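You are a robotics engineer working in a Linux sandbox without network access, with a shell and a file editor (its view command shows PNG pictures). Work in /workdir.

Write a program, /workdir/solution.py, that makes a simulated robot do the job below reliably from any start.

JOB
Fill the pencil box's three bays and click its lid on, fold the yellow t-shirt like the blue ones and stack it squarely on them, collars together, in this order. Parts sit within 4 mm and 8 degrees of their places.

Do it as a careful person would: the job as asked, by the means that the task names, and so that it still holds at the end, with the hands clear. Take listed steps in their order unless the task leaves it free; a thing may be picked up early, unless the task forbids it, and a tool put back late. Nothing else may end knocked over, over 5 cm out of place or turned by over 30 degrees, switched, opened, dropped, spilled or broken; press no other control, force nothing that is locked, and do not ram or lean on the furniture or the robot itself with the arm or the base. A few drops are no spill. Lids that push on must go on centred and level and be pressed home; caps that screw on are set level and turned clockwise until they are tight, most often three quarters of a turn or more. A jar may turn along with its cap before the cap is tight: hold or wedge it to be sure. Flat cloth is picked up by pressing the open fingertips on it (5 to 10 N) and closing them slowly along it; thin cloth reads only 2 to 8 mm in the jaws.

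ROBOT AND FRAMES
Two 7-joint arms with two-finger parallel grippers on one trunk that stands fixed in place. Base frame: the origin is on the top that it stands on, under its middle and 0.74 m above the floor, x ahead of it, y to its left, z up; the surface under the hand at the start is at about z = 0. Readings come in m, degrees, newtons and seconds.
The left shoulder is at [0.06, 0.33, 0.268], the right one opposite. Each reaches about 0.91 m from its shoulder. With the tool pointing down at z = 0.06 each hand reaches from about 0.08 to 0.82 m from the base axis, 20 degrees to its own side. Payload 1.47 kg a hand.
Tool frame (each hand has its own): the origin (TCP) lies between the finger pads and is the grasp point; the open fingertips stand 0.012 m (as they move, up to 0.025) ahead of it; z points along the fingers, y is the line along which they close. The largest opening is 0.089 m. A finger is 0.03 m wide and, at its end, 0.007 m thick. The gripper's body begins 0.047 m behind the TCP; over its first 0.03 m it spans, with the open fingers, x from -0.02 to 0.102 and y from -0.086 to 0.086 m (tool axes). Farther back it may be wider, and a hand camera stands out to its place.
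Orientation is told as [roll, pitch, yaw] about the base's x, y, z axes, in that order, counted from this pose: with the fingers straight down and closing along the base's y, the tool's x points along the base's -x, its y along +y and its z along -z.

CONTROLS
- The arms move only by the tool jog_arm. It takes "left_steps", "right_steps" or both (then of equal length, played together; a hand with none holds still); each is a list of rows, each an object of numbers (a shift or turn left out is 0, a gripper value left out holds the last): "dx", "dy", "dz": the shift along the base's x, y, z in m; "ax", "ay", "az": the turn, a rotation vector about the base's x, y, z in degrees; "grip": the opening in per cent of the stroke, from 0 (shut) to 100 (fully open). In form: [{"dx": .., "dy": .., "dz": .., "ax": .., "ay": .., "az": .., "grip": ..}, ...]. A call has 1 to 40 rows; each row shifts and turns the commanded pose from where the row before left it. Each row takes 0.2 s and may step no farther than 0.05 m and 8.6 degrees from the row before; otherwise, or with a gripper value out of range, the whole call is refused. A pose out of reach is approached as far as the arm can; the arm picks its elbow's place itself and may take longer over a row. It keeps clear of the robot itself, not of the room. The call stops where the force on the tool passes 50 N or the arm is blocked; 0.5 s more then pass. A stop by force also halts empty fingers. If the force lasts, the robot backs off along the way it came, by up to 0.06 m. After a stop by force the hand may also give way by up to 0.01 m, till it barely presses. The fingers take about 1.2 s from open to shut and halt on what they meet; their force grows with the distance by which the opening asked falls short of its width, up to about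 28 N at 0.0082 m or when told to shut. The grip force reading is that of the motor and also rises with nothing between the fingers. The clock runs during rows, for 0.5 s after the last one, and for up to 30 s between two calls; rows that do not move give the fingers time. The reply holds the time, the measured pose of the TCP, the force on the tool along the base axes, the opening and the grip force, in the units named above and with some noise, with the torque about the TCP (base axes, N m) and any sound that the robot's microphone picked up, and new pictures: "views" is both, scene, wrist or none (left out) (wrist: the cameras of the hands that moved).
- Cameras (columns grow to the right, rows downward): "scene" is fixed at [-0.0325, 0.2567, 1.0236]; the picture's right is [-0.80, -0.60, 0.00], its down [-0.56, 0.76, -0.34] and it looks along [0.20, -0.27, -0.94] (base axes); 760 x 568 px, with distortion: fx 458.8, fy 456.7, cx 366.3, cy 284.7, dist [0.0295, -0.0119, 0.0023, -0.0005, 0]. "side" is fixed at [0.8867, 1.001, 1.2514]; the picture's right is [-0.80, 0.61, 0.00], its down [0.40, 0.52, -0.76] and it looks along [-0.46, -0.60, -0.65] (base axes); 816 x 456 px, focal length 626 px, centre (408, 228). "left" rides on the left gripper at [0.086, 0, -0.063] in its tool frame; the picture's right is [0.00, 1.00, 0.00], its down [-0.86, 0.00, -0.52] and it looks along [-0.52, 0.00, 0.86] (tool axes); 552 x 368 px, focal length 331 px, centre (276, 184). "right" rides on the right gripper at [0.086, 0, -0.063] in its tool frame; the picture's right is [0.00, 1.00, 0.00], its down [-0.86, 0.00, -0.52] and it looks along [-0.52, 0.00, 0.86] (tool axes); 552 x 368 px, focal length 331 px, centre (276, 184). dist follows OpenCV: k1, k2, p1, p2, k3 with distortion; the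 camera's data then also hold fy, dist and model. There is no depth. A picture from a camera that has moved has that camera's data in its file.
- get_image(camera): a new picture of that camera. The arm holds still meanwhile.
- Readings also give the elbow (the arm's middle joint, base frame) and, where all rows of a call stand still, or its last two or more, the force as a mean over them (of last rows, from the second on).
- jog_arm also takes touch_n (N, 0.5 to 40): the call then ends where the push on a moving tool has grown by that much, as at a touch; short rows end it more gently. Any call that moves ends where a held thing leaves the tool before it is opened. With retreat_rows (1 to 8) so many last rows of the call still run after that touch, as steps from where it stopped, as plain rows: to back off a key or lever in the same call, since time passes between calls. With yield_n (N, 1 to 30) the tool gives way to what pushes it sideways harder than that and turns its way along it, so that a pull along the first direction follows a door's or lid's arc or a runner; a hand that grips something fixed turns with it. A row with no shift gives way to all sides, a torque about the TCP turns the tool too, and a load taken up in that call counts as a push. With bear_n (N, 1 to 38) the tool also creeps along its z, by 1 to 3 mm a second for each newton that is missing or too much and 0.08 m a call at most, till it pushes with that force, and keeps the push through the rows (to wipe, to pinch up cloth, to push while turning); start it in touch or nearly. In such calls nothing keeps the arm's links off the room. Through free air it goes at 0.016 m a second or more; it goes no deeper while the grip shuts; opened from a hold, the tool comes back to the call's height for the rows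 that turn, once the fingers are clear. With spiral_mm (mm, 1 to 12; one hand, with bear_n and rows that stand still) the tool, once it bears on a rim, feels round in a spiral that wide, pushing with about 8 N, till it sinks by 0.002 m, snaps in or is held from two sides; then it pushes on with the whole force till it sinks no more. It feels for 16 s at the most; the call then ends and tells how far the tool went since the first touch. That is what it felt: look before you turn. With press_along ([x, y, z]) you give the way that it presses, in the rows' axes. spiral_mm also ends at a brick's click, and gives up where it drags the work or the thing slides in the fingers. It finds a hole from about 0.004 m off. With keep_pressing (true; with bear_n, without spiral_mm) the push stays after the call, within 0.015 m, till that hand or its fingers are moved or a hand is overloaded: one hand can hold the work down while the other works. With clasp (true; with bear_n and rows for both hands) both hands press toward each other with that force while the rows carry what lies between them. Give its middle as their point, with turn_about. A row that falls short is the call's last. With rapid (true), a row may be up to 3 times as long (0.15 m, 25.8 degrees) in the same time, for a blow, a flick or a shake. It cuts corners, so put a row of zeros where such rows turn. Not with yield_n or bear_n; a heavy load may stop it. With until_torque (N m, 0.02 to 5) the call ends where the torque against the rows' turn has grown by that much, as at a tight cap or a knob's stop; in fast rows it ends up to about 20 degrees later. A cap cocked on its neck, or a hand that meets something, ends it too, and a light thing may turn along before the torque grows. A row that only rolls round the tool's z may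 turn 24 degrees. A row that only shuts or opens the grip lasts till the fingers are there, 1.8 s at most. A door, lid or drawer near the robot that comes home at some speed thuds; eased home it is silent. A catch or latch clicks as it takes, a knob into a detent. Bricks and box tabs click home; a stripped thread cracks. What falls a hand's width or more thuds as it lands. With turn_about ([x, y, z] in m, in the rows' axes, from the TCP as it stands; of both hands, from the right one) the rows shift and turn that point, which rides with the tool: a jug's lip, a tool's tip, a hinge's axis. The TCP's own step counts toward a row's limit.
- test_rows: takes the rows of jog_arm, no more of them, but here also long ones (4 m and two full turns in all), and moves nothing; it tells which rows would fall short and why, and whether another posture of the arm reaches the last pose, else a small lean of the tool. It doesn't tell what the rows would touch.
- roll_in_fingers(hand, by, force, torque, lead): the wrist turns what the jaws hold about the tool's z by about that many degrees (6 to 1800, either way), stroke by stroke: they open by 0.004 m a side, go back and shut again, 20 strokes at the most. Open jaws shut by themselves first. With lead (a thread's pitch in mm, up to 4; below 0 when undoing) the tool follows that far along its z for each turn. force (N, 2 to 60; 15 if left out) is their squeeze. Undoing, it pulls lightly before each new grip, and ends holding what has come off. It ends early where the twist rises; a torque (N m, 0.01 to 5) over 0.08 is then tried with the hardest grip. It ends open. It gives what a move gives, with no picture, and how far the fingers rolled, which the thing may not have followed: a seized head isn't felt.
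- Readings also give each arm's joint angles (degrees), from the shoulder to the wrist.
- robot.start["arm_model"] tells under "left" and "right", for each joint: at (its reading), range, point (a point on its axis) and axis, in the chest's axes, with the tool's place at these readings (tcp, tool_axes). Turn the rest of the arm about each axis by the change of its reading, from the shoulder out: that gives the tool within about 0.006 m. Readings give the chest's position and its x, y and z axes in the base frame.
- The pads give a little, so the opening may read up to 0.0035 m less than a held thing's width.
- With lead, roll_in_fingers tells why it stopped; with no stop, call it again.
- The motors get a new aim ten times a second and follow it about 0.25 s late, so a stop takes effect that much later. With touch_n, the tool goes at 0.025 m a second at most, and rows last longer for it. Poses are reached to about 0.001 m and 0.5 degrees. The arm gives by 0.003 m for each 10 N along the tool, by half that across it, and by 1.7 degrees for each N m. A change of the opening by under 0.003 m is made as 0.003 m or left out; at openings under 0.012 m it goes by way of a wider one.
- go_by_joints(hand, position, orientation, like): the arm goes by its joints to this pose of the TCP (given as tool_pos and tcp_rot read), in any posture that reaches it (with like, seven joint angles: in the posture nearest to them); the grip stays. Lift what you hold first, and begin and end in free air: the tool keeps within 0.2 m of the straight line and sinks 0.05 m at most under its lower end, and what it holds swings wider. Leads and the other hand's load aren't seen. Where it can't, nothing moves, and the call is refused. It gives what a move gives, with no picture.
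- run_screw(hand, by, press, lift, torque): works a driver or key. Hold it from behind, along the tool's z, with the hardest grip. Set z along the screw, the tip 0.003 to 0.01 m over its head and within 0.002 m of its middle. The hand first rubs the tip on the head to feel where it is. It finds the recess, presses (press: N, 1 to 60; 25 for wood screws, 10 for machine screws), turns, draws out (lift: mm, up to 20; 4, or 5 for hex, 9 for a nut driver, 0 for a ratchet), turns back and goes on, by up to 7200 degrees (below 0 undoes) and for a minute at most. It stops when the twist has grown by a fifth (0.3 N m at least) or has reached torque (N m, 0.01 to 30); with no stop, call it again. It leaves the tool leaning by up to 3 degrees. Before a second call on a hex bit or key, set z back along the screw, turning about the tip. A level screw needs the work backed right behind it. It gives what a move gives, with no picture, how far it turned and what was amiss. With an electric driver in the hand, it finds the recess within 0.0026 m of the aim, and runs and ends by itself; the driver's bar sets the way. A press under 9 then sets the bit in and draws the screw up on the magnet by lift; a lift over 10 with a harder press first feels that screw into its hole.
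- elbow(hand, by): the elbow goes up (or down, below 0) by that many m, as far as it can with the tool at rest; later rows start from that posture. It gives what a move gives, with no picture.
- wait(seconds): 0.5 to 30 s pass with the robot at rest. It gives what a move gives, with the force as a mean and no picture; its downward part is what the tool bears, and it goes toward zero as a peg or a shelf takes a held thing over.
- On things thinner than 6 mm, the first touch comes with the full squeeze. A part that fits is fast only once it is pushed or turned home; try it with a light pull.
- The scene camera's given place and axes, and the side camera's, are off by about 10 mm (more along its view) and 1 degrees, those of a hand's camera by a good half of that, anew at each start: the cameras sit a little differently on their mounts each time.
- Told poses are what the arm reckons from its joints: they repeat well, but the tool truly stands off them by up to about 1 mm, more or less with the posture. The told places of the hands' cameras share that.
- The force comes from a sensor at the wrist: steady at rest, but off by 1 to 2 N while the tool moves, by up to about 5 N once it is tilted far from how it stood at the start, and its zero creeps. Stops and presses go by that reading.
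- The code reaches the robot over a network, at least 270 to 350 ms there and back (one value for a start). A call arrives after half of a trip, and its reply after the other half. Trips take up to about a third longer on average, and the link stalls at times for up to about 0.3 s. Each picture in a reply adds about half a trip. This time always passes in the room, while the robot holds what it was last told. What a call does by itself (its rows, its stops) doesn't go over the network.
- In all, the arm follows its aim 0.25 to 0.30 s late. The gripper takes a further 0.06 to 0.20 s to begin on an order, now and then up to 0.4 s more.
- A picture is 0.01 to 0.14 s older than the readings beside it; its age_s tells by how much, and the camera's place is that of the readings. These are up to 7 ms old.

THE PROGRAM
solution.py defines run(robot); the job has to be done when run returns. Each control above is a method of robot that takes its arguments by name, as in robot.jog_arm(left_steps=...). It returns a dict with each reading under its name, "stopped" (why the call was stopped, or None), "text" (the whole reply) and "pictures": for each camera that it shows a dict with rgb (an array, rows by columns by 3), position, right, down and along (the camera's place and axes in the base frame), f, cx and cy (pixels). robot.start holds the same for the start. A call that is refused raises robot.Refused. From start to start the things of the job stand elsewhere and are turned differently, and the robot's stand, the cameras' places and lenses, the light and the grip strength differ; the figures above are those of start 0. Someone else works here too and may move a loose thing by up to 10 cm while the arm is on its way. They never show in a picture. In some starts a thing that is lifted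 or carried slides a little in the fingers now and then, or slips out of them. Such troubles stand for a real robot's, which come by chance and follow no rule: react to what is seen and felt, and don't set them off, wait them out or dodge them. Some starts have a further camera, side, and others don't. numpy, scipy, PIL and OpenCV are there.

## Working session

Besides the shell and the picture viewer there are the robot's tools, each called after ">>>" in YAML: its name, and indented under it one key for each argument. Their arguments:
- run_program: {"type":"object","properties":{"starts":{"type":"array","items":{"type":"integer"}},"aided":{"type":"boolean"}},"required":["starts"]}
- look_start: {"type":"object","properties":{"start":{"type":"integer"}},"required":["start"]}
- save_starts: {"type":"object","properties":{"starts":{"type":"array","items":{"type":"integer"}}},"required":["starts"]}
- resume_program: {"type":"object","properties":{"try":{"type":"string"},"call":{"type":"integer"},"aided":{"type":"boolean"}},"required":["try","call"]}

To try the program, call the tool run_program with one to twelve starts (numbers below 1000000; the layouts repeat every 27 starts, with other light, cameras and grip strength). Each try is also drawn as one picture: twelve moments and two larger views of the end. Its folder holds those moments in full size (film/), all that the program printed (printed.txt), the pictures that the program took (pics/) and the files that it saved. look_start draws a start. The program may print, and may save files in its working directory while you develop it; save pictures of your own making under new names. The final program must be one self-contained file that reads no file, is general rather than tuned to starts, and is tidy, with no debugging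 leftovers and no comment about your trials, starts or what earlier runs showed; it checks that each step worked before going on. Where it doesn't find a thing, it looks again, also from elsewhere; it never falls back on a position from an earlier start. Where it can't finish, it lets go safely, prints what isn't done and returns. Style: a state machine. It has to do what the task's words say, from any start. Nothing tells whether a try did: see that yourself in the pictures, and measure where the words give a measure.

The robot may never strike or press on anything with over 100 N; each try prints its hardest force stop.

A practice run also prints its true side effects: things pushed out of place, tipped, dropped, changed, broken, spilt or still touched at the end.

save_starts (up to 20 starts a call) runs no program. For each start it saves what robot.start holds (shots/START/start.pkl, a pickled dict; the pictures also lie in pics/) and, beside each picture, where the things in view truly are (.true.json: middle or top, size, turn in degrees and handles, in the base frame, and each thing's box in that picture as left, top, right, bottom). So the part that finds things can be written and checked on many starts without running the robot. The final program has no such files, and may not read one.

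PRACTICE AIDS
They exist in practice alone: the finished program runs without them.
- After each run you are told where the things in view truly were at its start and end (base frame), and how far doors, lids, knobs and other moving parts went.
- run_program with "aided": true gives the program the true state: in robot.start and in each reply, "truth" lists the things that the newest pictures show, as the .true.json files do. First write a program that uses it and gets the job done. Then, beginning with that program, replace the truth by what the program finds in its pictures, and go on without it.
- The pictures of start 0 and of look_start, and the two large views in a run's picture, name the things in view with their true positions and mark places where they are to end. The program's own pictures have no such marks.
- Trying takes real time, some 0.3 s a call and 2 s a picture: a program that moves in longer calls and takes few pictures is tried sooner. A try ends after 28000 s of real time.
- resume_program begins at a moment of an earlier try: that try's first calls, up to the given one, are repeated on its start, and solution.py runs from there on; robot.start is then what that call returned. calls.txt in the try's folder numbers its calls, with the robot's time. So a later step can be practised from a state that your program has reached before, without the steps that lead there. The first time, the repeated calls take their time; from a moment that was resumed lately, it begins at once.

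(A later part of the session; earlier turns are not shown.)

View /workdir/runs/032_start1101/film.png

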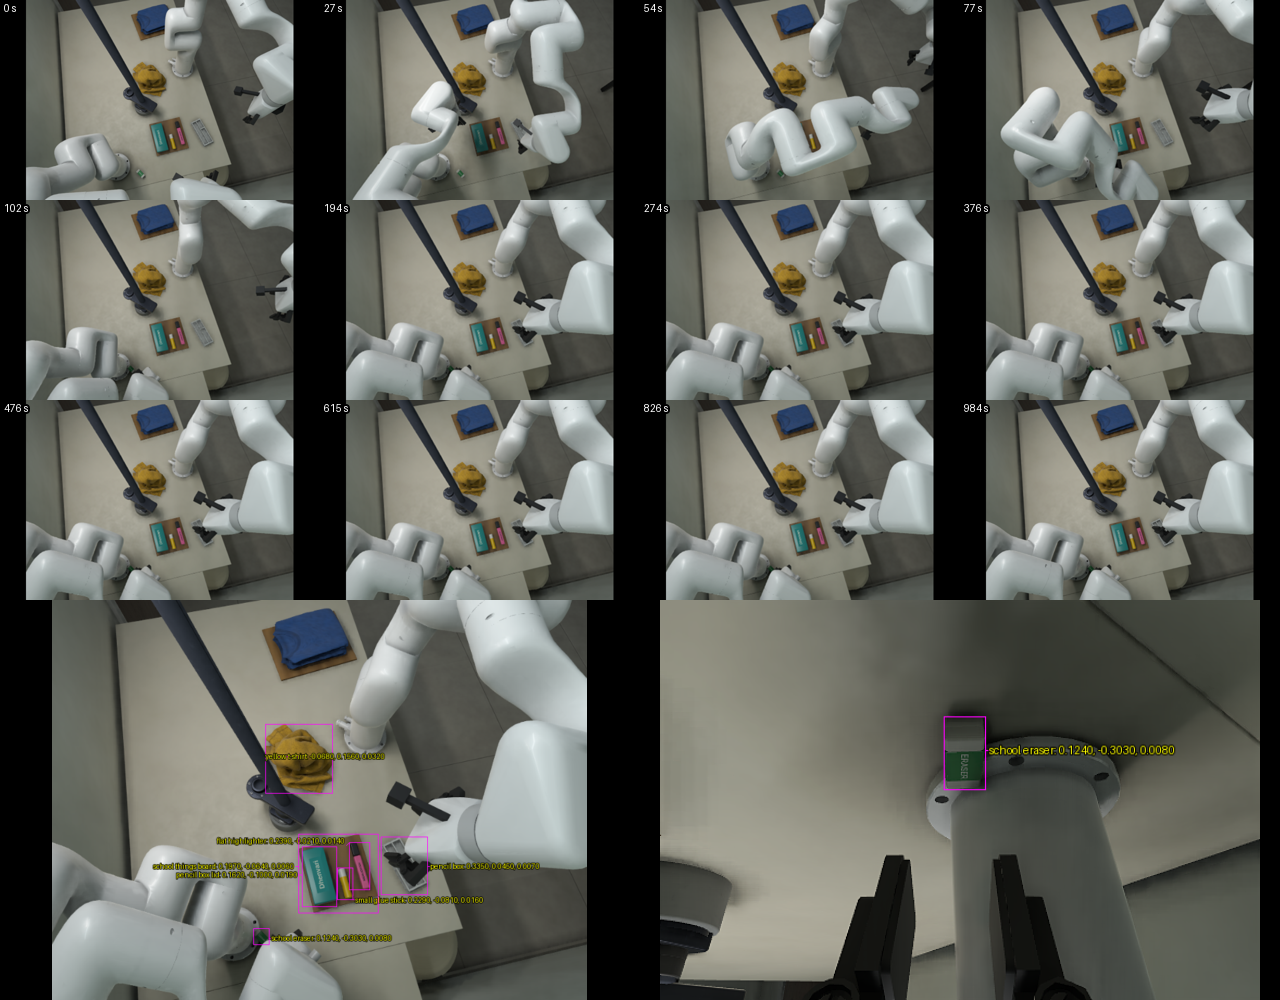

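```bash
cd /workdir && wc src/*.py && cat src/20_arm.py src/30_room.py
```

```text
    99    367   2966 src/00_head.py
    58    443   3493 src/05_things.py
   108    703   5677 src/10_view.py
   521   3202  27118 src/20_arm.py
    57    389   2969 src/22_look.py
   179   1111   8805 src/25_stroke.py
    77    463   3759 src/30_room.py
   123    752   6270 src/32_box.py
    60    318   2800 src/34_items.py
   410   2525  22705 src/40_desk.py
   127    911   7179 src/50_shape.py
    84    770   4933 src/55_folds.py
   171    916   8507 src/60_laundry.py
   180    669   6886 src/70_job.py
  2254  13539 114067 total


# ---------------------------------------------------------------- arms

# The robot's own mast, as capsules (from, to, radius).
MAST = [((0, 0, 0.0), (0, 0, 0.02), 0.056), ((-0.085, 0, 0.09), (0.05, 0, 0.085), 0.036),
        ((0, 0, 0.085), (-0.156, 0, 0.70), 0.02), ((-0.156, 0, 0.70), (-0.156, 0, 0.85), 0.022),
        ((-0.125, 0, 0.79), (-0.125, 0, 0.81), 0.06)]
# The gripper, as balls in its tool frame (x, y, z, radius); the first two are the fingertips.
GRIPPER = [(0, 0.02, 0.0, 0.02), (0, -0.02, 0.0, 0.02), (0, 0.04, -0.045, 0.028), (0, -0.04, -0.045, 0.028),
           (0, 0.055, -0.07, 0.028), (0, -0.055, -0.07, 0.028), (0, 0, -0.09, 0.05), (0, 0, -0.14, 0.05),
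           (0.088, 0, -0.07, 0.024), (0.06, 0, -0.1, 0.018), (-0.05, 0, -0.11, 0.032)]
WIDE_OPEN = 0.0888
TUCKED = np.radians([-32, 0, 100, 0, 125])  # the five middle joints of an arm that is drawn in


class Arm:
    """Kinematics of one arm; every method takes a batch of postures (radians)."""

    def __init__(self, model, chest):
        self.rest = np.radians(model["at"])
        self.low, self.high = np.radians(model["range"]).T
        self.points = np.array(model["point"]) + chest
        self.axes = np.array([unit(a) for a in model["axis"]])
        self.skews = np.cross(np.eye(3)[None], self.axes[:, None])
        self.tcp = np.array(model["tcp"]) + chest
        self.tool = Rotation.from_matrix(np.array(model["tool_axes"]).T).as_matrix()
        self.shoulder = self.points[0]
        self.links, self.centres, self.radii = self._balls()

    def _balls(self):
        shoulder, _, upper, elbow, wrist, _, flange = self.points
        a = self.axes
        knuckle = wrist + a[4] * ((elbow - wrist) @ a[4])
        head = flange + a[6] * ((wrist - flange) @ a[6])
        balls = [(0, shoulder - UP * z, 0.058) for z in (0.07, 0.14, 0.21)] + [(0, shoulder - UP * 0.25, 0.07)]
        balls += [(1, shoulder + a[1] * s, 0.056) for s in (-0.03, 0.03, 0.065, -0.065)]
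        balls += [(1, shoulder + (upper - shoulder) * f, r) for f, r in ((0.25, 0.085), (0.5, 0.06), (0.75, 0.058))]
        balls += [(2, elbow + a[3] * s, 0.052) for s in (-0.055, 0, 0.055)]
        balls += [(3, knuckle + (wrist - knuckle) * f, r)
                  for f, r in ((0.12, 0.075), (0.3, 0.055), (0.48, 0.048), (0.66, 0.048), (0.83, 0.05))]
        balls += [(4, wrist + a[5] * s, 0.048) for s in (-0.04, 0.04)]
        balls += [(5, head, 0.05), (5, (head + flange) / 2, 0.048)]
        balls += [(6, self.tcp + self.tool @ b[:3], b[3]) for b in GRIPPER[::-1]]
        return tuple(np.array(column) for column in zip(*balls))

    def frames(self, q):
        change = (q - self.rest)[..., None, None]
        turns = np.eye(3) + np.sin(change) * self.skews + (1 - np.cos(change)) * (self.skews @ self.skews)
        shifts = self.points - np.einsum("njab,jb->nja", turns, self.points)
        for j in range(1, 7):
            shifts[:, j] = shifts[:, j - 1] + np.einsum("nab,nb->na", turns[:, j - 1], shifts[:, j])
            turns[:, j] = turns[:, j - 1] @ turns[:, j]
        return turns, shifts

    def pose(self, q):
        turns, shifts = self.frames(q)
        return turns[:, 6] @ self.tcp + shifts[:, 6], turns[:, 6] @ self.tool

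    def balls(self, q):
        turns, shifts = self.frames(q)
        return np.einsum("nmab,mb->nma", turns[:, self.links], self.centres) + shifts[:, self.links]

    def solve(self, q, pose, rounds):
        """Least-motion steps toward a pose, as the robot takes them. Gives the postures and how far they miss."""
        for remaining in range(rounds, -1, -1):
            turns, shifts = self.frames(q)
            tcp = turns[:, 6] @ self.tcp + shifts[:, 6]
            error = np.hstack([pose[0] - tcp, twist(turns[:, 6] @ self.tool, pose[1]) * 0.3])
            miss = np.linalg.norm(error, axis=1)
            if not remaining or miss.max() < 2e-4:
                break
            spin = np.einsum("njab,jb->nja", turns, self.axes)
            lever = tcp[:, None] - np.einsum("njab,jb->nja", turns, self.points) - shifts
            jac = np.concatenate([np.cross(spin, lever), spin * 0.3], 2)
            gram = jac.transpose(0, 2, 1) @ jac + 5e-5 * np.eye(6)
            step = (jac @ np.linalg.solve(gram, error[..., None]))[..., 0]
            step /= np.maximum(1, np.abs(step).max(1, keepdims=True) / 0.5)
            q = np.clip(q + step, self.low, self.high)
        return q, miss

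    def spare(self, q):
        """Room to the nearest joint limit, or to a fully stretched elbow."""
        return np.minimum(np.minimum(q - self.low, self.high - q).min(-1), q[:, 3] - np.radians(30))

    def slouch(self, q):
        """How far the elbow hangs under the height at which the robot likes to keep it: higher with a raised wrist."""
        turns, shifts = self.frames(q)
        elbow, wrist = ((turns[:, j - 1] @ self.points[j] + shifts[:, j - 1] - self.shoulder)[:, 2] for j in (3, 4))
        return np.maximum(np.interp(wrist, [0.24, 0.3], [0.22, 0.262]) - elbow, 0)

    def nearer_twin(self, q, near):
        """These postures, or the same ones with the shoulder turned the other way round if they begin nearer."""
        twin = q * [1, -1, 1, 1, 1, 1, 1] - np.pi * np.sign(q[0]) * [1, 0, 1, 0, 0, 0, 0]
        roomy = self.spare(twin).min() >= min(self.spare(q).min(), 0.2)
        return twin if roomy and np.linalg.norm(twin[0] - near) < np.linalg.norm(q[0] - near) else q

    def postures(self, pose, near, wild=0):
        """Postures that reach a batch of poses, and which pose each one reaches; wild adds so many random guesses."""
        position, axes = pose
        sense = self.axes[0, 2]
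        wrist = position - axes[:, :, 2] * 0.25 - self.shoulder
        aim = sense * np.arctan2(wrist[:, 1], wrist[:, 0])
        side = np.arctan2(axes[:, 1, 0] + axes[:, 0, 1], axes[:, 0, 0] - axes[:, 1, 1])
        stretch = np.linalg.norm(wrist, axis=1)
        guesses = np.tile(near, (12, len(position), 1))
        for guess, swing in zip(guesses, np.radians([0, 20, -20, 50, -50, 90, -90, 130, -130, 165, -165])):
            guess[:] = [0, 0, swing, 0, 0, 1.2, 0]
            guess[:, 0], guess[:, 6] = wrap(aim - swing), wrap(aim - sense * side)
            guess[:, 1], guess[:, 3] = (3 * stretch - 1.4) * np.cos(swing), 3.1 - 2.6 * stretch
        guesses = np.concatenate([guesses, np.random.default_rng(0).uniform(self.low, self.high, (wild, len(position), 7))])
        which = np.tile(np.arange(len(position)), len(guesses))
        q = np.clip(guesses.reshape(-1, 7), self.low + 0.1, self.high - 0.1)
        q, miss = self.solve(q, (position[which], axes[which]), 25 if wild else 12)
        return q[miss < 0.001], which[miss < 0.001]


class Plan:
    """Poses for one hand, the postures to begin them in, and the postures that the arm passes through."""

    def __init__(self, hand, poses, postures, cost):
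        self.hand, self.poses, self.postures, self.cost = hand, poses, postures, cost


class Rig:
    """Moves the two arms along ways that keep them off the room, the mast and each other."""
    GAP = 0.012
    LIMIT_GAP = 0.06
    CEILING = 0.92

    def __init__(self, robot):
        self.robot = robot
        self.now = dict(robot.start)
        chest = np.array(robot.start["chest position"])
        self.arms = {h: Arm(robot.start["arm_model"][h], chest) for h in HANDS}
        self.walls = []  # (inward normal, offset)
        self.heaps = {}  # capsules round things on the table that the arms pass over on their way
        self.cargo = 0.0  # how far a held thing stands out along the tool's x; to get it, the hand may go close to a post
        self.unreached = {hand: [] for hand in HANDS}  # postures that an arm did not come to; later plans shun them
        self.mountings = {}
        self.heard = ""
        self.random = np.random.default_rng(0)

    # readings

    def call(self, control, **arguments):
        try:
            reply = getattr(self.robot, control)(**arguments)
        except self.robot.Refused as refusal:
            raise Refusal("%s was refused: %s" % (control, refusal)) from None
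        if "out of reach" in reply.get("text", ""):
            reply["stopped"] = reply["stopped"] or "a pose was out of reach"
        self.now.update(reply)
        self.heard += str(reply.get("heard") or "")
        return reply

    def joints(self, hand):
        return np.radians(self.now[hand + "_joint angles"])

    def pose(self, hand):
        turn = Rotation.from_euler("xyz", self.now[hand + "_tcp_rot"], degrees=True).as_matrix()
        return np.array(self.now[hand + "_tool_pos"]), turn @ np.diag([-1.0, 1.0, -1.0])

    def width(self, hand):
        return self.now[hand + "_gripper_width"]

    def force(self, hand):
        return np.array(self.now[hand + "_wrist_force"])

    def picture(self, camera):
        return View(self.call("get_image", camera=camera)["pictures"][camera], self.mountings.get(camera, np.zeros(6)))

    # planning

    def posts(self):
        """The mast and the arms' columns, as capsules."""
        return MAST + [(arm.shoulder * [1, 1, 0], arm.shoulder, 0.06) for arm in self.arms.values()]

    def clearance(self, hand, q, other):
        """The smallest gap round each posture, with the other arm in the posture `other` (None: ignore it)."""
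        arm = self.arms[hand]
        moving = arm.links > 0
        balls, radii = arm.balls(q)[:, moving], arm.radii[moving]
        neighbour = self.arms[other_hand(hand)].shoulder
        posts = MAST + [(neighbour * [1, 1, 0], neighbour, 0.06), (neighbour, neighbour + UP * 0.04, 0.1)]
        gap = np.min([segment_distance(balls, a, b) - radius for a, b, radius in posts], 0)
        outer, heights = arm.links[moving] > 3, balls[..., 2]
        own = segment_distance(balls[:, outer], arm.shoulder * [1, 1, 0], arm.shoulder) - 0.07
        gap[:, outer] = np.minimum(gap[:, outer], own)
        gap[:, -2:] += 0.008 * bool(self.cargo)
        gap[:, :-2] = np.min([gap, heights + 0.015, self.CEILING - heights], 0)[:, :-2]
        for normal, offset in self.walls:
            gap = np.minimum(gap, balls[..., :2] @ normal - offset)
        gap = (gap - radii).min(1)
        if self.cargo:
            tcp, axes = arm.pose(q)
            ends = tcp + axes[..., 2] * 0.02 + np.multiply.outer([self.cargo, -self.cargo], axes[..., 0])
            to_shoulder = np.linalg.norm(balls[:, :4, None] - balls[:, None, outer], axis=-1) - radii[0] - radii[outer]
            gap = np.minimum(gap, to_shoulder.min((1, 2)))
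            gap = np.min([gap] + [segment_distance(ends, a, b).min(0) - r + self.GAP for a, b, r in self.posts()], 0)
        return gap if other is None else np.minimum(gap, self.gap_between_arms(hand, q, other))

    def gap_between_arms(self, hand, q, other):
        arm, neighbour = self.arms[hand], self.arms[other_hand(hand)]
        ours, theirs = arm.balls(q), neighbour.balls(other[None])[0]
        apart = (ours ** 2).sum(-1)[..., None] + (theirs ** 2).sum(-1) - 2 * ours @ theirs.T
        return (np.sqrt(np.maximum(apart, 0)) - neighbour.radii - arm.radii[:, None]).min((1, 2))

    def risk(self, hand, q, other):
        """A cost for postures near obstacles or joint limits; infinite where they are too near."""
        gap, spare = self.clearance(hand, q, other), self.arms[hand].spare(q)
        cost = 2000 * np.maximum(0.04 - gap, 0) ** 2 + 10 * np.maximum(0.25 - spare, 0) ** 2
        return np.where((gap < self.GAP) | (spare < self.LIMIT_GAP), np.inf, cost)

    def misgiving(self, hand, q):
        return sum(4 * (np.abs(q - posture).max(1) < 0.5) for posture in self.unreached[hand])

    def rehearse(self, hand, q, start, end, others):
        """Follow a batch of straight moves. Gives the last postures and the highest risk on the way."""
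        arm = self.arms[hand]
        count = steps_between(start, end, 0.04, 0.3)
        q, worst = q.copy(), np.zeros(len(q))
        for k, pose in enumerate(between(start, end, count), 1):
            live = np.isfinite(worst)
            if not live.any():
                break
            after, miss = arm.solve(q[live], (pose[0][live], pose[1][live]), 3)
            other = None if others[0] is None else others[0] + (others[1] - others[0]) * k / count
            risk = self.risk(hand, after, other)
            risk[(miss > 0.0015) | (np.abs(after - q[live]).max(1) > 0.7)] = np.inf
            worst[live], q[live] = np.maximum(worst[live], risk), after
        return q, worst

    def plan(self, hand, first, stages=(), others=None, width=10, wild=0):
        """Beam search through choices of poses.

        first is (positions, axes, costs, tags); each stage maps a pose and its tag to further choices of that form.
        others holds the other arm's posture for each pose. Gives None if no chain of choices can be followed."""
        others = others or [None] * (len(stages) + 1)
        q, which = self.arms[hand].postures(first[:2], self.joints(hand), wild)
        if not len(q):
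            return None
        cost = (first[2][which] + self.risk(hand, q, others[0]) + 0.15 * np.abs(q[:, 4])
                + 0.04 * np.linalg.norm(q - self.joints(hand), axis=1) + 25 * self.arms[hand].slouch(q)
                + self.misgiving(hand, q))
        beam = [(cost[k], [(first[0][which[k]], first[1][which[k]])], [q[k]], first[3][which[k]])
                for k in varied_best(cost, q, 3 * width)]
        for index, stage in enumerate(stages):
            if not beam:
                break
            choices = [stage(poses[-1], tag) for _, poses, _, tag in beam]
            parent = np.repeat(np.arange(len(beam)), [len(c[0]) for c in choices])
            positions, axes, cost, tags = (np.concatenate(column) for column in zip(*choices))
            start = tuple(np.array([entry[1][-1][k] for entry in beam])[parent] for k in (0, 1))
            q, risk = self.rehearse(hand, np.array([entry[2][-1] for entry in beam])[parent], start,
                                    (positions, axes), others[index:index + 2])
            cost = cost + risk + np.array([entry[0] for entry in beam])[parent]
            beam = [(cost[k], beam[parent[k]][1] + [(positions[k], axes[k])], beam[parent[k]][2] + [q[k]], tags[k])
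                    for k in varied_best(cost, q, width if len(cost) > len(beam) else len(beam))]
        if not beam:
            return None
        cost, poses, postures, _ = beam[0]
< truncated lines 279-305 >
...ees = [([start], [-1]), ([goal], [-1])]
        slouch = 1.2 * arm.slouch(np.array([start, goal])).max()
        for attempt in range(4000):
            gap[0] = min(gap[0], 0.03 - attempt / 200000)
            aim = start + (goal - start) * self.random.random(7) + self.random.normal(0, 0.3 + attempt / 2000, 7)
            if attempt % 6 < 2:
                aim[1:6] = self.random.normal(TUCKED, 0.06)
            elif attempt % 6 < 4:
                aim = self.random.normal(self.random.choice(trees[attempt % 2][0][-20:]), 0.2)
            aim = np.clip(aim, arm.low + 0.1, arm.high - 0.1)
            for side in (attempt % 2, 1 - attempt % 2):
                nodes, parents = trees[side]
                nearest = int(np.argmin(np.linalg.norm((np.array(nodes) - aim)[:, :6], axis=1)))
                if side == attempt % 2:
                    aim = nodes[nearest] + (aim - nodes[nearest]) / max(1, np.linalg.norm(aim - nodes[nearest]) / 0.8)
                if arm.slouch(aim[None])[0] > slouch or not self.open_way(hand, nodes[nearest], aim, floor, gap):
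                    break
                nodes.append(aim)
                parents.append(nearest)
            else:
                return self.shorten(hand, branch(*trees[0])[::-1] + branch(*trees[1])[1:], floor, gap)
        raise Refusal("no free way for the %s arm" % hand)

    def shorten(self, hand, route, floor, gap):
        kept = [0]
        while kept[-1] < len(route) - 1:
            kept.append(next(k for k in range(len(route) - 1, kept[-1], -1)
                             if k == kept[-1] + 1 or self.open_way(hand, route[kept[-1]], route[k], floor, gap)))
        return [route[k] for k in kept[1:]]

    # moving

    def glide(self, hand, goal, floor):
        """Follow the tool's track of a straight joint move in rows, if that is clear and ends near the goal posture."""
        arm, start = self.arms[hand], self.joints(hand)
        line = np.linspace(start, goal, int(np.abs(goal - start).max() / 0.1) + 2)
        poses, postures = list(zip(*arm.pose(line[1:]))), [start]
        for pose in poses:
            q, miss = arm.solve(postures[-1][None], pose, 4)
            if miss[0] > 0.002 or abs(q[0, 5]) < 0.15:
                return False
            postures.append(q[0])
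        needed = np.minimum([0.03, 0.01], self.gaps(hand, line, floor)) - 0.005
        if np.abs(postures[-1] - goal).max() > 0.2 or (self.gaps(hand, np.array(postures), floor) < needed).any():
            return False
        unhindered(self.follow(hand, poses))
        return True

    def swing(self, hand, goal, floor):
        """Go straight in joint space to the goal, or as far toward it as the robot accepts. Gives the posture aimed at."""
        arm, start = self.arms[hand], self.joints(hand)
        track, axes = arm.pose(np.linspace(start, goal, 12))
        if (segment_distance(track, track[0], track[-1]).max() < 0.17
                and track[:, 2].min() > min(track[0, 2], track[-1, 2]) - 0.04):
            angles = Rotation.from_matrix(axes[-1] @ np.diag([-1.0, 1.0, -1.0])).as_euler("xyz", degrees=True)
            try:
                unhindered(self.call("go_by_joints", hand=hand, position=track[-1].tolist(),
                                     orientation=angles.tolist(), like=np.degrees(goal).tolist()))
                return goal
            except Refusal:
                if np.abs(goal - start).max() < 0.5 and self.glide(hand, goal, floor):
                    return goal
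                if np.abs(goal - start).max() < 0.2:
                    raise
        return self.swing(hand, (start + goal) / 2, floor)

    def can_follow(self, plan):
        """Whether the arm stands at the beginning of a plan in a posture that leads through it."""
        q = self.joints(plan.hand)[None]
        off = np.abs(q - plan.postures[0]).max()
        if off < 0.22:
            return True
        if np.linalg.norm(self.arms[plan.hand].pose(plan.postures[0][None])[0] - self.pose(plan.hand)[0]) > 0.015:
            return False
        for start, end in zip(plan.poses, plan.poses[1:]):
            q, risk = self.rehearse(plan.hand, q, *[(p[None], a[None]) for p, a in (start, end)], [None, None])
            if not np.isfinite(risk[0]):
                return False
        return True

    def travel(self, plan, floor=0.06):
        """Bring the hand through free air to the beginning of a plan."""
        hand, route = plan.hand, []
        self.unreached[hand].append(plan.postures[0])
        for _ in range(14):
            route = route or self.joint_route(hand, plan.postures[0], floor)
            aim = route[0]
            if not (self.arms[hand].slouch(aim[None])[0] > 0 and self.glide(hand, aim, floor)):
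                aim = self.swing(hand, aim, floor)
            if aim is route[0]:
                route.pop(0)
            if not route and self.can_follow(plan):
                self.unreached[hand].pop()
                return
            if np.abs(self.joints(hand) - aim).max() > 0.22:
                route = []
        raise Setback("the %s arm did not come into its posture" % hand)

    def stand_clear(self, hand, postures, sight=None):
        """If need be, take an arm away from these postures of the other arm, and out of a cone of sight.

        sight is (eye, target, radius at the target)."""
        arm = self.arms[hand]

        def room(q):
            gaps = [self.gap_between_arms(hand, q, posture) for posture in postures]
            if sight is not None:
                eye, target, radius = sight
                balls = arm.balls(q)[:, arm.links > 1]
                spread = radius * np.clip((eye[2] - balls[..., 2]) / eye[2], 0, 1)
                gaps.append((segment_distance(balls, eye, target) - spread).min(1))
            return np.array(gaps)

        if room(self.joints(hand)[None]).min() > 0.05:
            return
        bearing, distance, height = (g.ravel() for g in np.meshgrid(np.radians(np.arange(0, 360, 20)),
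                                                                    [0.22, 0.33, 0.45], [0.2, 0.35]))
        now = self.pose(hand)
        sides = bearing + angle_of(now[1][:, 0]) - angle_of(now[0] - arm.shoulder)
        spots = at_height(arm.shoulder[:2] + (heading(bearing) * distance).T, height)
        q, _ = arm.postures((spots, tool_axes(sides, np.zeros((len(sides), 2)))), self.joints(hand))
        cost = (self.risk(hand, q, self.joints(other_hand(hand))) + 100 * np.maximum(0.08 - room(q), 0).sum(0)
                + 100 * np.maximum(-self.headroom(hand, q, 0.1), 0) + np.linalg.norm(q - self.joints(hand), axis=1)
                + 30 * arm.slouch(q) + self.misgiving(hand, q))
        goals = q[np.argsort(cost)[:80]][np.sort(cost)[:80] < cost.min() + 3]
        gap = np.minimum([0.03, 0.01], self.gaps(hand, self.joints(hand)[None], 0.06)) - 0.004
        crowding = [np.maximum(gap - self.gaps(hand, np.linspace(self.joints(hand), goal, 40), 0.06), 0).sum() for goal in goals]
        self.travel(Plan(hand, [], [goals[np.argmin(crowding)]], 0))

    def take_up(self, plans):
        """Bring one or both hands to the beginning of their plans; the hand that has to go nearer to the mast goes first."""
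        if len(plans) == 1:
            self.stand_clear(other_hand(plans[0].hand), plans[0].postures)
            return self.travel(plans[0])
        first, second = sorted(plans, key=lambda plan: np.linalg.norm(plan.poses[0][0]))
        for last_try in (False, True):
            try:
                way = np.linspace(self.joints(first.hand), first.postures[0], 6)
                self.stand_clear(second.hand, way[2:] if last_try else way[-1:])
                self.travel(first)
                return self.travel(second)
            except Refusal:
                if last_try:
                    raise
                first, second = second, first

    def rows(self, ways, step=0.045, starts=None):
        """Rows that take one or both hands through their poses in step with each other."""
        rows = {hand: [] for hand in ways}
        last = dict(starts or {hand: self.pose(hand) for hand in ways})
        for ends in zip(*ways.values()):
            count = max(steps_between(last[hand], end, step, np.radians(8.4)) for hand, end in zip(ways, ends))
            for hand, end in zip(ways, ends):
                row = np.r_[end[0] - last[hand][0], np.degrees(twist(last[hand][1], end[1]))] / count
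                rows[hand] += [dict(zip(("dx", "dy", "dz", "ax", "ay", "az"), row.tolist())) for _ in range(count)]
                last[hand] = end
        return rows

    def jog(self, rows, most=40, **options):
        count = len(next(iter(rows.values())))
        for part in np.array_split(np.arange(count), np.ceil(count / most)):
            reply = self.call("jog_arm", **{h + "_steps": r[part[0]:part[-1] + 1] for h, r in rows.items()}, **options)
            if reply["stopped"]:
                break
        return reply

    def follow(self, hand, poses, step=0.045, opening=None, **options):
        rows = self.rows({hand: poses}, step)
        if opening is not None:
            rows[hand][0].update(grip_row(opening))
        return self.jog(rows, **options)

    def shift(self, hand, offset, step=0.045, **options):
        position, axes = self.pose(hand)
        return self.follow(hand, [(position + offset, axes)], step, **options)

    def settle_on(self, hand, pose):
        """Go to a pose and take out what is left of the error."""
        for _ in range(3):
            unhindered(self.follow(hand, [pose]))
            position, axes = self.pose(hand)
            miss = np.linalg.norm(position - pose[0]) + 0.06 * np.linalg.norm(twist(axes, pose[1]))
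            if miss < 0.0004:
                break
        if miss > 0.003:
            raise Setback("the %s hand does not reach its place" % hand)

    def grip(self, hand, opening):
        if abs(self.width(hand) - opening) > 0.003:
            self.jog({hand: [grip_row(opening)]})

    def lift_off(self):
        """Let go of what lies on the table, and raise the hands that are near it."""
        for hand in HANDS:
            missing = 0.085 - tip_height(self.pose(hand))
            if missing > 0.005:
                self.grip(hand, max(self.width(hand), 0.025))
                self.shift(hand, UP * missing, 0.02)


def other_hand(hand):
    return HANDS[1 - HANDS.index(hand)]


def grip_row(opening):
    return {"grip": float(np.clip(opening / WIDE_OPEN * 100, 0, 100))}


def unhindered(reply):
    if reply["stopped"]:
        raise Setback(reply["stopped"])
    return reply


def varied_best(cost, q, count):
    """Indices of the cheapest postures, leaving out near copies of cheaper ones."""
    kept = []
    for k in np.argsort(cost):
        if len(kept) == count or not np.isfinite(cost[k]):
            break
        if not kept or np.abs(q[kept] - q[k]).max(1).min() > 0.2 + 0.02 * len(kept):
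            kept.append(k)
    return kept


def branch(nodes, parents):
    """The postures from the newest node of a tree back to its root."""
    route, index = [], len(nodes) - 1
    while index >= 0:
        route.append(nodes[index])
        index = parents[index]
    return route



# ---------------------------------------------------------------- the room

# The top of the bench, anticlockwise, in a frame at its front left corner. Walls run along its back and both ends.
BENCH = np.array([(0, 0), (1.2, 0), (1.2, 0.8), (-0.165, 0.8), (-0.165, 0.15), (0, 0.15)])


def walls_round(bench):
    along, back = heading(bench.angle), heading(bench.angle + np.pi / 2)
    return [(normal, normal @ bench.out(point)) for normal, point in ((along, BENCH[3]), (-back, BENCH[3]), (-along, (1.33, 0)))]


def heap_capsule(middle):
    return at_height(middle, 0.0), at_height(middle, 0.03), 0.085


def find_heap(view, otherwise):
    """The middle of the yellow shirt in a picture of the whole bench."""
    patches = view.blobs("shirt", 0.03, step=0.004)
    return patches[0].mean(0) if patches and len(patches[0]) > 250 else otherwise


def outline_points(corners, spacing):
    """Points along a closed anticlockwise outline, and the outward normal at each."""
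    points, normals = [], []
    for a, b in zip(corners, np.roll(corners, -1, 0)):
        count = max(int(np.linalg.norm(b - a) / spacing), 1)
        points.append(a + np.outer((np.arange(count) + 0.5) / count, b - a))
        normals.append(np.tile(turn2(-np.pi / 2) @ unit(b - a), (count, 1)))
    return np.concatenate(points), np.concatenate(normals)


def find_board(view, near=None):
    """The board of the school things, headed toward the robot: the wooden square that the lid lies by."""
    if near is None:
        lids = [points for points in view.blobs("teal", 0.02, step=0.004) if 150 < len(points) < 1200]
        if not lids:
            return None
        near = lids[0].mean(0)
    points = grid_points(Place(near, 0), 0.3, 0.002)
    wood = view.sample(view.mask("wood"), at_height(points, BOARD.height)) > 0.5
    wood = cv2.morphologyEx(wood.astype(np.uint8), cv2.MORPH_OPEN, disc(1))
    count, labels = cv2.connectedComponents(cv2.dilate(wood, disc(8)))
    if count < 2:
        return None
    points = points[labels * wood == 1 + np.argmax(np.bincount((labels * wood).ravel())[1:])]
    place, size = rectangle(points, 0.2)
    if not (0.15 < size[0] < 0.2 and size[1] > 0.08):
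        return None
    short = max(BOARD.length - size[1], 0) / 2 * np.sign(place.into(near)[1])
    middle = place.out((0, short))
    return Place(middle, angle_of(-middle) + wrap(place.angle - angle_of(-middle), np.pi / 2))


def find_bench(views, guess):
    """The place near the guess at which the bench's outline lies on steps from bright to dark."""
    step, search = 0.004, 30
    points, normals = outline_points(BENCH, 0.012)
    middle = (BENCH.min(0) + BENCH.max(0)) / 2
    half = np.round(np.ptp(BENCH, axis=0) / 2 / step + search + 4) * step
    inside, outside = (np.round((points + normals * s - middle + half) / step).astype(int) for s in (-0.005, 0.005))
    best = (-np.inf, guess)
    for angle in guess.angle + np.radians(np.arange(-10, 10.1, 0.5)):
        frame = Place(guess.out(middle), angle)
        grid = at_height(grid_points(frame, half, step), 0.0)
        score = np.zeros((2 * search + 1,) * 2)
        for view in views:
            gray = view.sample(view.gray, grid)
            gray = np.log(np.where(cv2.erode(gray, disc(1)) > 0, gray, np.nan))
            windows = np.lib.stride_tricks.sliding_window_view(gray, score.shape)
            bright, dark = (windows[at[:, 1] - search, at[:, 0] - search] for at in (inside, outside))
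            score += np.nansum(np.clip(bright - dark, -0.1, 0.2), 0)
        row, column = np.unravel_index(np.argmax(score), score.shape)
        if score.max() > best[0]:
            best = score.max(), Place(frame.out((np.array([column, row]) - search) * step - middle), angle)
    return best[1]
```

```bash
cd /workdir && sed -n 275,308p src/20_arm.py; cat src/05_things.py src/22_look.py src/34_items.py
```

```text
        other = self.joints(other_hand(hand))
        return np.array([self.clearance(hand, q, other).min(), self.headroom(hand, q, floor).min()])

    def open_way(self, hand, a, b, floor, gap):
        return (self.gaps(hand, np.linspace(a, b, int(np.abs(b - a).max() / 0.04) + 2), floor) > gap).all()

    def joint_route(self, hand, goal, floor):
        """Postures to pass through on the way to the goal: straight if possible, else by two random trees."""
        arm, start = self.arms[hand], self.joints(hand)
        if self.gaps(hand, goal[None], floor)[0] < self.GAP / 2:
            raise Refusal("the other arm is in the way of the %s one" % hand)
        gap = np.minimum([0.03, 0.01], self.gaps(hand, np.array([start, goal]), floor)) - 0.004
        if self.open_way(hand, start, goal, floor, gap):
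            return [goal]
        trees = [([start], [-1]), ([goal], [-1])]
        slouch = 1.2 * arm.slouch(np.array([start, goal])).max()
        for attempt in range(4000):
            gap[0] = min(gap[0], 0.03 - attempt / 200000)
            aim = start + (goal - start) * self.random.random(7) + self.random.normal(0, 0.3 + attempt / 2000, 7)
            if attempt % 6 < 2:
                aim[1:6] = self.random.normal(TUCKED, 0.06)
            elif attempt % 6 < 4:
                aim = self.random.normal(self.random.choice(trees[attempt % 2][0][-20:]), 0.2)
            aim = np.clip(aim, arm.low + 0.1, arm.high - 0.1)
            for side in (attempt % 2, 1 - attempt % 2):
                nodes, parents = trees[side]
                nearest = int(np.argmin(np.linalg.norm((np.array(nodes) - aim)[:, :6], axis=1)))
                if side == attempt % 2:
                    aim = nodes[nearest] + (aim - nodes[nearest]) / max(1, np.linalg.norm(aim - nodes[nearest]) / 0.8)
                if arm.slouch(aim[None])[0] > slouch or not self.open_way(hand, nodes[nearest], aim, floor, gap):
                    break
                nodes.append(aim)
                parents.append(nearest)
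            else:


# ---------------------------------------------------------------- the things of the job

class Item:
    """A rigid thing: its size, the stretch along it that has its colour, the middles of its plain ends, and how it is held."""

    def __init__(self, name, colour, size, band, ends, grip_height, rounding=0.001):
        self.name, self.colour, self.band, self.ends, self.grip_height = name, colour, band, ends, grip_height
        (self.length, self.width, self.height), self.rounding = size, rounding
        self.span, self.overhang, self.hold, self.most_lean = self.width, self.length / 2, Place((0, 0), 0), np.radians(27)
        self.grips = [self, *self.awkward_grips()]

    def awkward_grips(self):
        """The same item as it may be held in a tight corner: low and with a steep lean, also near an end or by both ends."""
        across = [(self.width, self.length * (0.5 + abs(f)), Place((self.length * f, 0), 0)) for f in (0, 0.36, -0.36)]
        by_ends = [(self.length, self.width / 2 + abs(y), Place((0, y), np.pi / 2)) for y in (0, 0.012, -0.012)]
        for way in across + by_ends * (self.length < 0.08):
            twin = copy(self)
            twin.span, twin.overhang, twin.hold, twin.most_lean, twin.grip_height = *way, np.radians(53), 0.003
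            yield twin

    def held_at(self, place):
        """Where the hand holds the item if that lies at a place, headed along the fingers' flats."""
        return Place(place.out(self.hold.xy), place.angle + self.hold.angle)

    def footprint(self, place):
        return place.out(SQUARE * [self.length / 2, self.width / 2])

    def distance(self, place, points):
        """How far points lie outside the item's footprint; below zero inside it."""
        beyond = np.abs(place.into(points)) - [self.length / 2, self.width / 2]
        return np.linalg.norm(np.maximum(beyond, 0), axis=-1) + np.minimum(beyond.max(-1), 0)

    def coloured_outline(self, place, ground, eye):
        """Points round both ends of the coloured stretch, as far as they face the eye."""
        normals = heading(np.radians(np.arange(2.5, 360, 5))).T
        core = np.array([self.width, self.height]) / 2 - self.rounding
        section = np.sign(normals) * core + normals * self.rounding + (0, ground + self.height / 2)
        along, across = place.into(eye)
        facing = (((across, eye[2]) - section) * normals).sum(1) > 0
        points = np.array([(x, *point) for x in self.band
                           for point in section[facing | (abs(x) >= self.length / 2 and along / x > 1)]])
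        return at_height(place.out(points[:, :2]), points[:, 2])


ERASER = Item("eraser", "green", (0.042, 0.019, 0.016), (-0.012, 0.012), [-0.0165, 0.0165], 0.009)
GLUE = Item("glue stick", "glue", (0.075, 0.019, 0.019), (-0.0375, 0.0155), [0.027], 0.0062, 0.0095)
HIGHLIGHTER = Item("highlighter", "pink", (0.122, 0.019, 0.016), (-0.061, 0.0255), [0.044], 0.0098)
ITEMS = [ERASER, GLUE, HIGHLIGHTER]
LID = Item("lid", "teal", (0.141, 0.058, 0.026), (-0.0705, 0.0705), [], 0.011)
BOARD = Item("board", "wood", (0.17, 0.17, 0.006), (-0.085, 0.085), [], 0.003)

# The pencil box in its own frame: its heights, and each bay as (least x, least y, greatest x, greatest y).
RIM_HEIGHT, FLOOR_HEIGHT, CLOSED_HEIGHT = 0.014, 0.003, 0.029
BOX_HALF = np.array([0.0675, 0.0262])
BAYS = {"highlighter": (-0.0628, 0.0016, 0.0628, 0.0224), "eraser": (0.0184, -0.0224, 0.0628, -0.0016),
        "glue stick": (-0.0628, -0.0224, 0.0143, -0.0016)}


# ---------------------------------------------------------------- looking

SLANTS = [(0.0, 0.0), (0.35, 0.1), (-0.15, -0.35)]  # from straight above, and two ways round glare and shadow


def ring(middle, radius, z=0.0):
    return at_height(middle + heading(np.radians(np.arange(0, 360, 45))).T * radius, z)


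def hidden_share(eyes, points, posts):
    """For each eye, the share of the points that the mast or an arm's column hides."""
    steps = np.linspace(0.02, 0.9, 24)[:, None, None, None]
    probes = points[None] + (eyes[:, None] - points[None]) * steps
    return np.any([(segment_distance(probes, a, b) < radius).any(0) for a, b, radius in posts], 0).mean(1)


def plan_look(rig, hand, points, distance, slant=(0.0, 0.0), side=None):
    """A pose from which the hand's camera sees the points, near the wished distance, slant and camera side."""
    middle = (points.min(0) + points.max(0)) / 2
    offsets = np.array([[0.0, 0.0]] + [heading(a) * size for size in (0.18, 0.4) for a in np.radians(np.arange(0, 360, 45))])
    ways = at_height(offsets + slant, 1.0)
    ways /= np.linalg.norm(ways, axis=1, keepdims=True)
    way_cost = 4 * (offsets ** 2).sum(1) + 10 * hidden_share(middle + ways * distance, points, rig.posts())
    way, scale, roll = (g.ravel() for g in np.meshgrid(np.arange(len(ways)), [1.0, 1.12, 0.9], np.radians(np.arange(0, 360, 30))))
    roll = roll + (side or 0.0)
    eyes = middle + ways[way] * distance * scale[:, None]
    axes = tool_axes(roll, -ways[way, :2]) @ turn3([0, np.radians(27), 0])
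    local = np.einsum("nab,nka->nkb", axes @ CAMERA_AXES, points[None] - eyes[:, None])
    margin = picture_margin(local[..., :2] / local[..., 2:] * 331 + [276, 184])
    cost = way_cost[way] + 2 * np.abs(scale - 1) + np.maximum(12 - margin, 0).max(1) / 12
    if side is not None:
        cost += np.abs(wrap(roll - side))
    best = None
    for batch in np.split(np.argsort(cost), [40, 140, 320]):
        plan = rig.plan(hand, (eyes[batch] - axes[batch] @ CAMERA_PLACE, axes[batch], cost[batch], roll[batch]))
        best = plan if plan and not (best and best.cost < plan.cost) else best
        if best and best.cost < cost[batch[-1]] + 1.0:
            break
    return best


def look(rig, points, distance, hands=HANDS, **wishes):
    """Take a picture of the points with the hand that sees them best."""
    points = np.asarray(points, float)
    plans = [plan for plan in (plan_look(rig, hand, points, distance, **wishes) for hand in hands) if plan]
    if not plans:
        raise Refusal("no hand can look there")
    plan = min(plans, key=lambda p: p.cost)
    position, axes = plan.poses[0]
    middle = (points.min(0) + points.max(0)) / 2
    sight = position + axes @ CAMERA_PLACE, middle, np.linalg.norm(points - middle, axis=1).max() + 0.03
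    rig.stand_clear(other_hand(plan.hand), plan.postures, sight)
    rig.travel(plan)
    rig.jog({plan.hand: [grip_row(WIDE_OPEN)]})
    return rig.picture(plan.hand)


# ---------------------------------------------------------------- finding the school things

def end_contrast(view, item, band, z):
    """How well the item's plain ends stand out from the ground beside them, if its coloured band lies at this place."""
    score = 0.0
    for x in item.ends:
        patches = [grid_points(Place(band.out((x - np.mean(item.band), y)), band.angle), 0.002, 0.001)
                   for y in (0, 0.015, -0.015)]
        end, *sides = (np.log(view.sample(view.balanced, at_height(patch, z)).mean((0, 1)) + 0.05) for patch in patches)
        score += np.linalg.norm(sides - end, axis=1).min()
    return score


def sightings(view, item, near, within, ground):
    """The places near a point at which the picture shows something like the item, biggest first.

    ground gives the height of what the item lies on at a point."""
    step = 0.0004 if within < 0.15 else 0.0015
    z = ground(near) + item.height * 0.75
    for points in view.blobs(item.colour, z, near, within, step):
        if not 0.4 < len(points) * step ** 2 / np.ptp(item.band) / item.width < 3.2:
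            continue
        angle = rectangle(points)[0].angle
        fits = []
        for turn in np.radians([0, 90, 180, 270]):
            seen, size = extents(points, angle + turn)
            place = Place(seen.xy, seen.angle)
            for _ in range(3):
                outline = item.coloured_outline(place, ground(place.xy), view.position)
                expected, expected_size = extents(view.on_plane(view.project(outline), z), place.angle, 0)
                place = Place(place.xy + seen.xy - expected.xy, place.angle)
            misfit = np.abs(size - expected_size).max()
            fits.append((end_contrast(view, item, seen, z) - 25 * misfit, misfit, place))
        _, misfit, place = max(fits, key=lambda fit: fit[0])
        if misfit < 0.004 + 0.012 * view.position[2] + 0.03 * item.length:
            yield place


def is_upright(view, item, place, top):
    """Whether an item that has lettering on its top shows it."""
    strip = grid_points(Place(place.out((np.mean(item.band), 0)), place.angle), (0.36 * np.ptp(item.band), 0.002), 0.0005)
    colours = np.log(view.sample(view.balanced, at_height(strip, top)) + 0.3)
    return item not in (ERASER, HIGHLIGHTER) or (colours - ndimage.gaussian_filter1d(colours, 10, axis=1)).std((0, 1)).max() > 0.033


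def box_outline(box):
    return at_height(LID.footprint(box), RIM_HEIGHT)


def bay_of(item, box):
    if item is LID:
        return box
    return Place(box.out(bay_corners(BAYS[item.name]).mean(0)), box.angle)


def same_place(first, second, distance, degrees):
    return (np.linalg.norm(first.xy - second.xy) < distance
            and abs(wrap(first.angle - second.angle, np.pi)) < np.radians(degrees))
```

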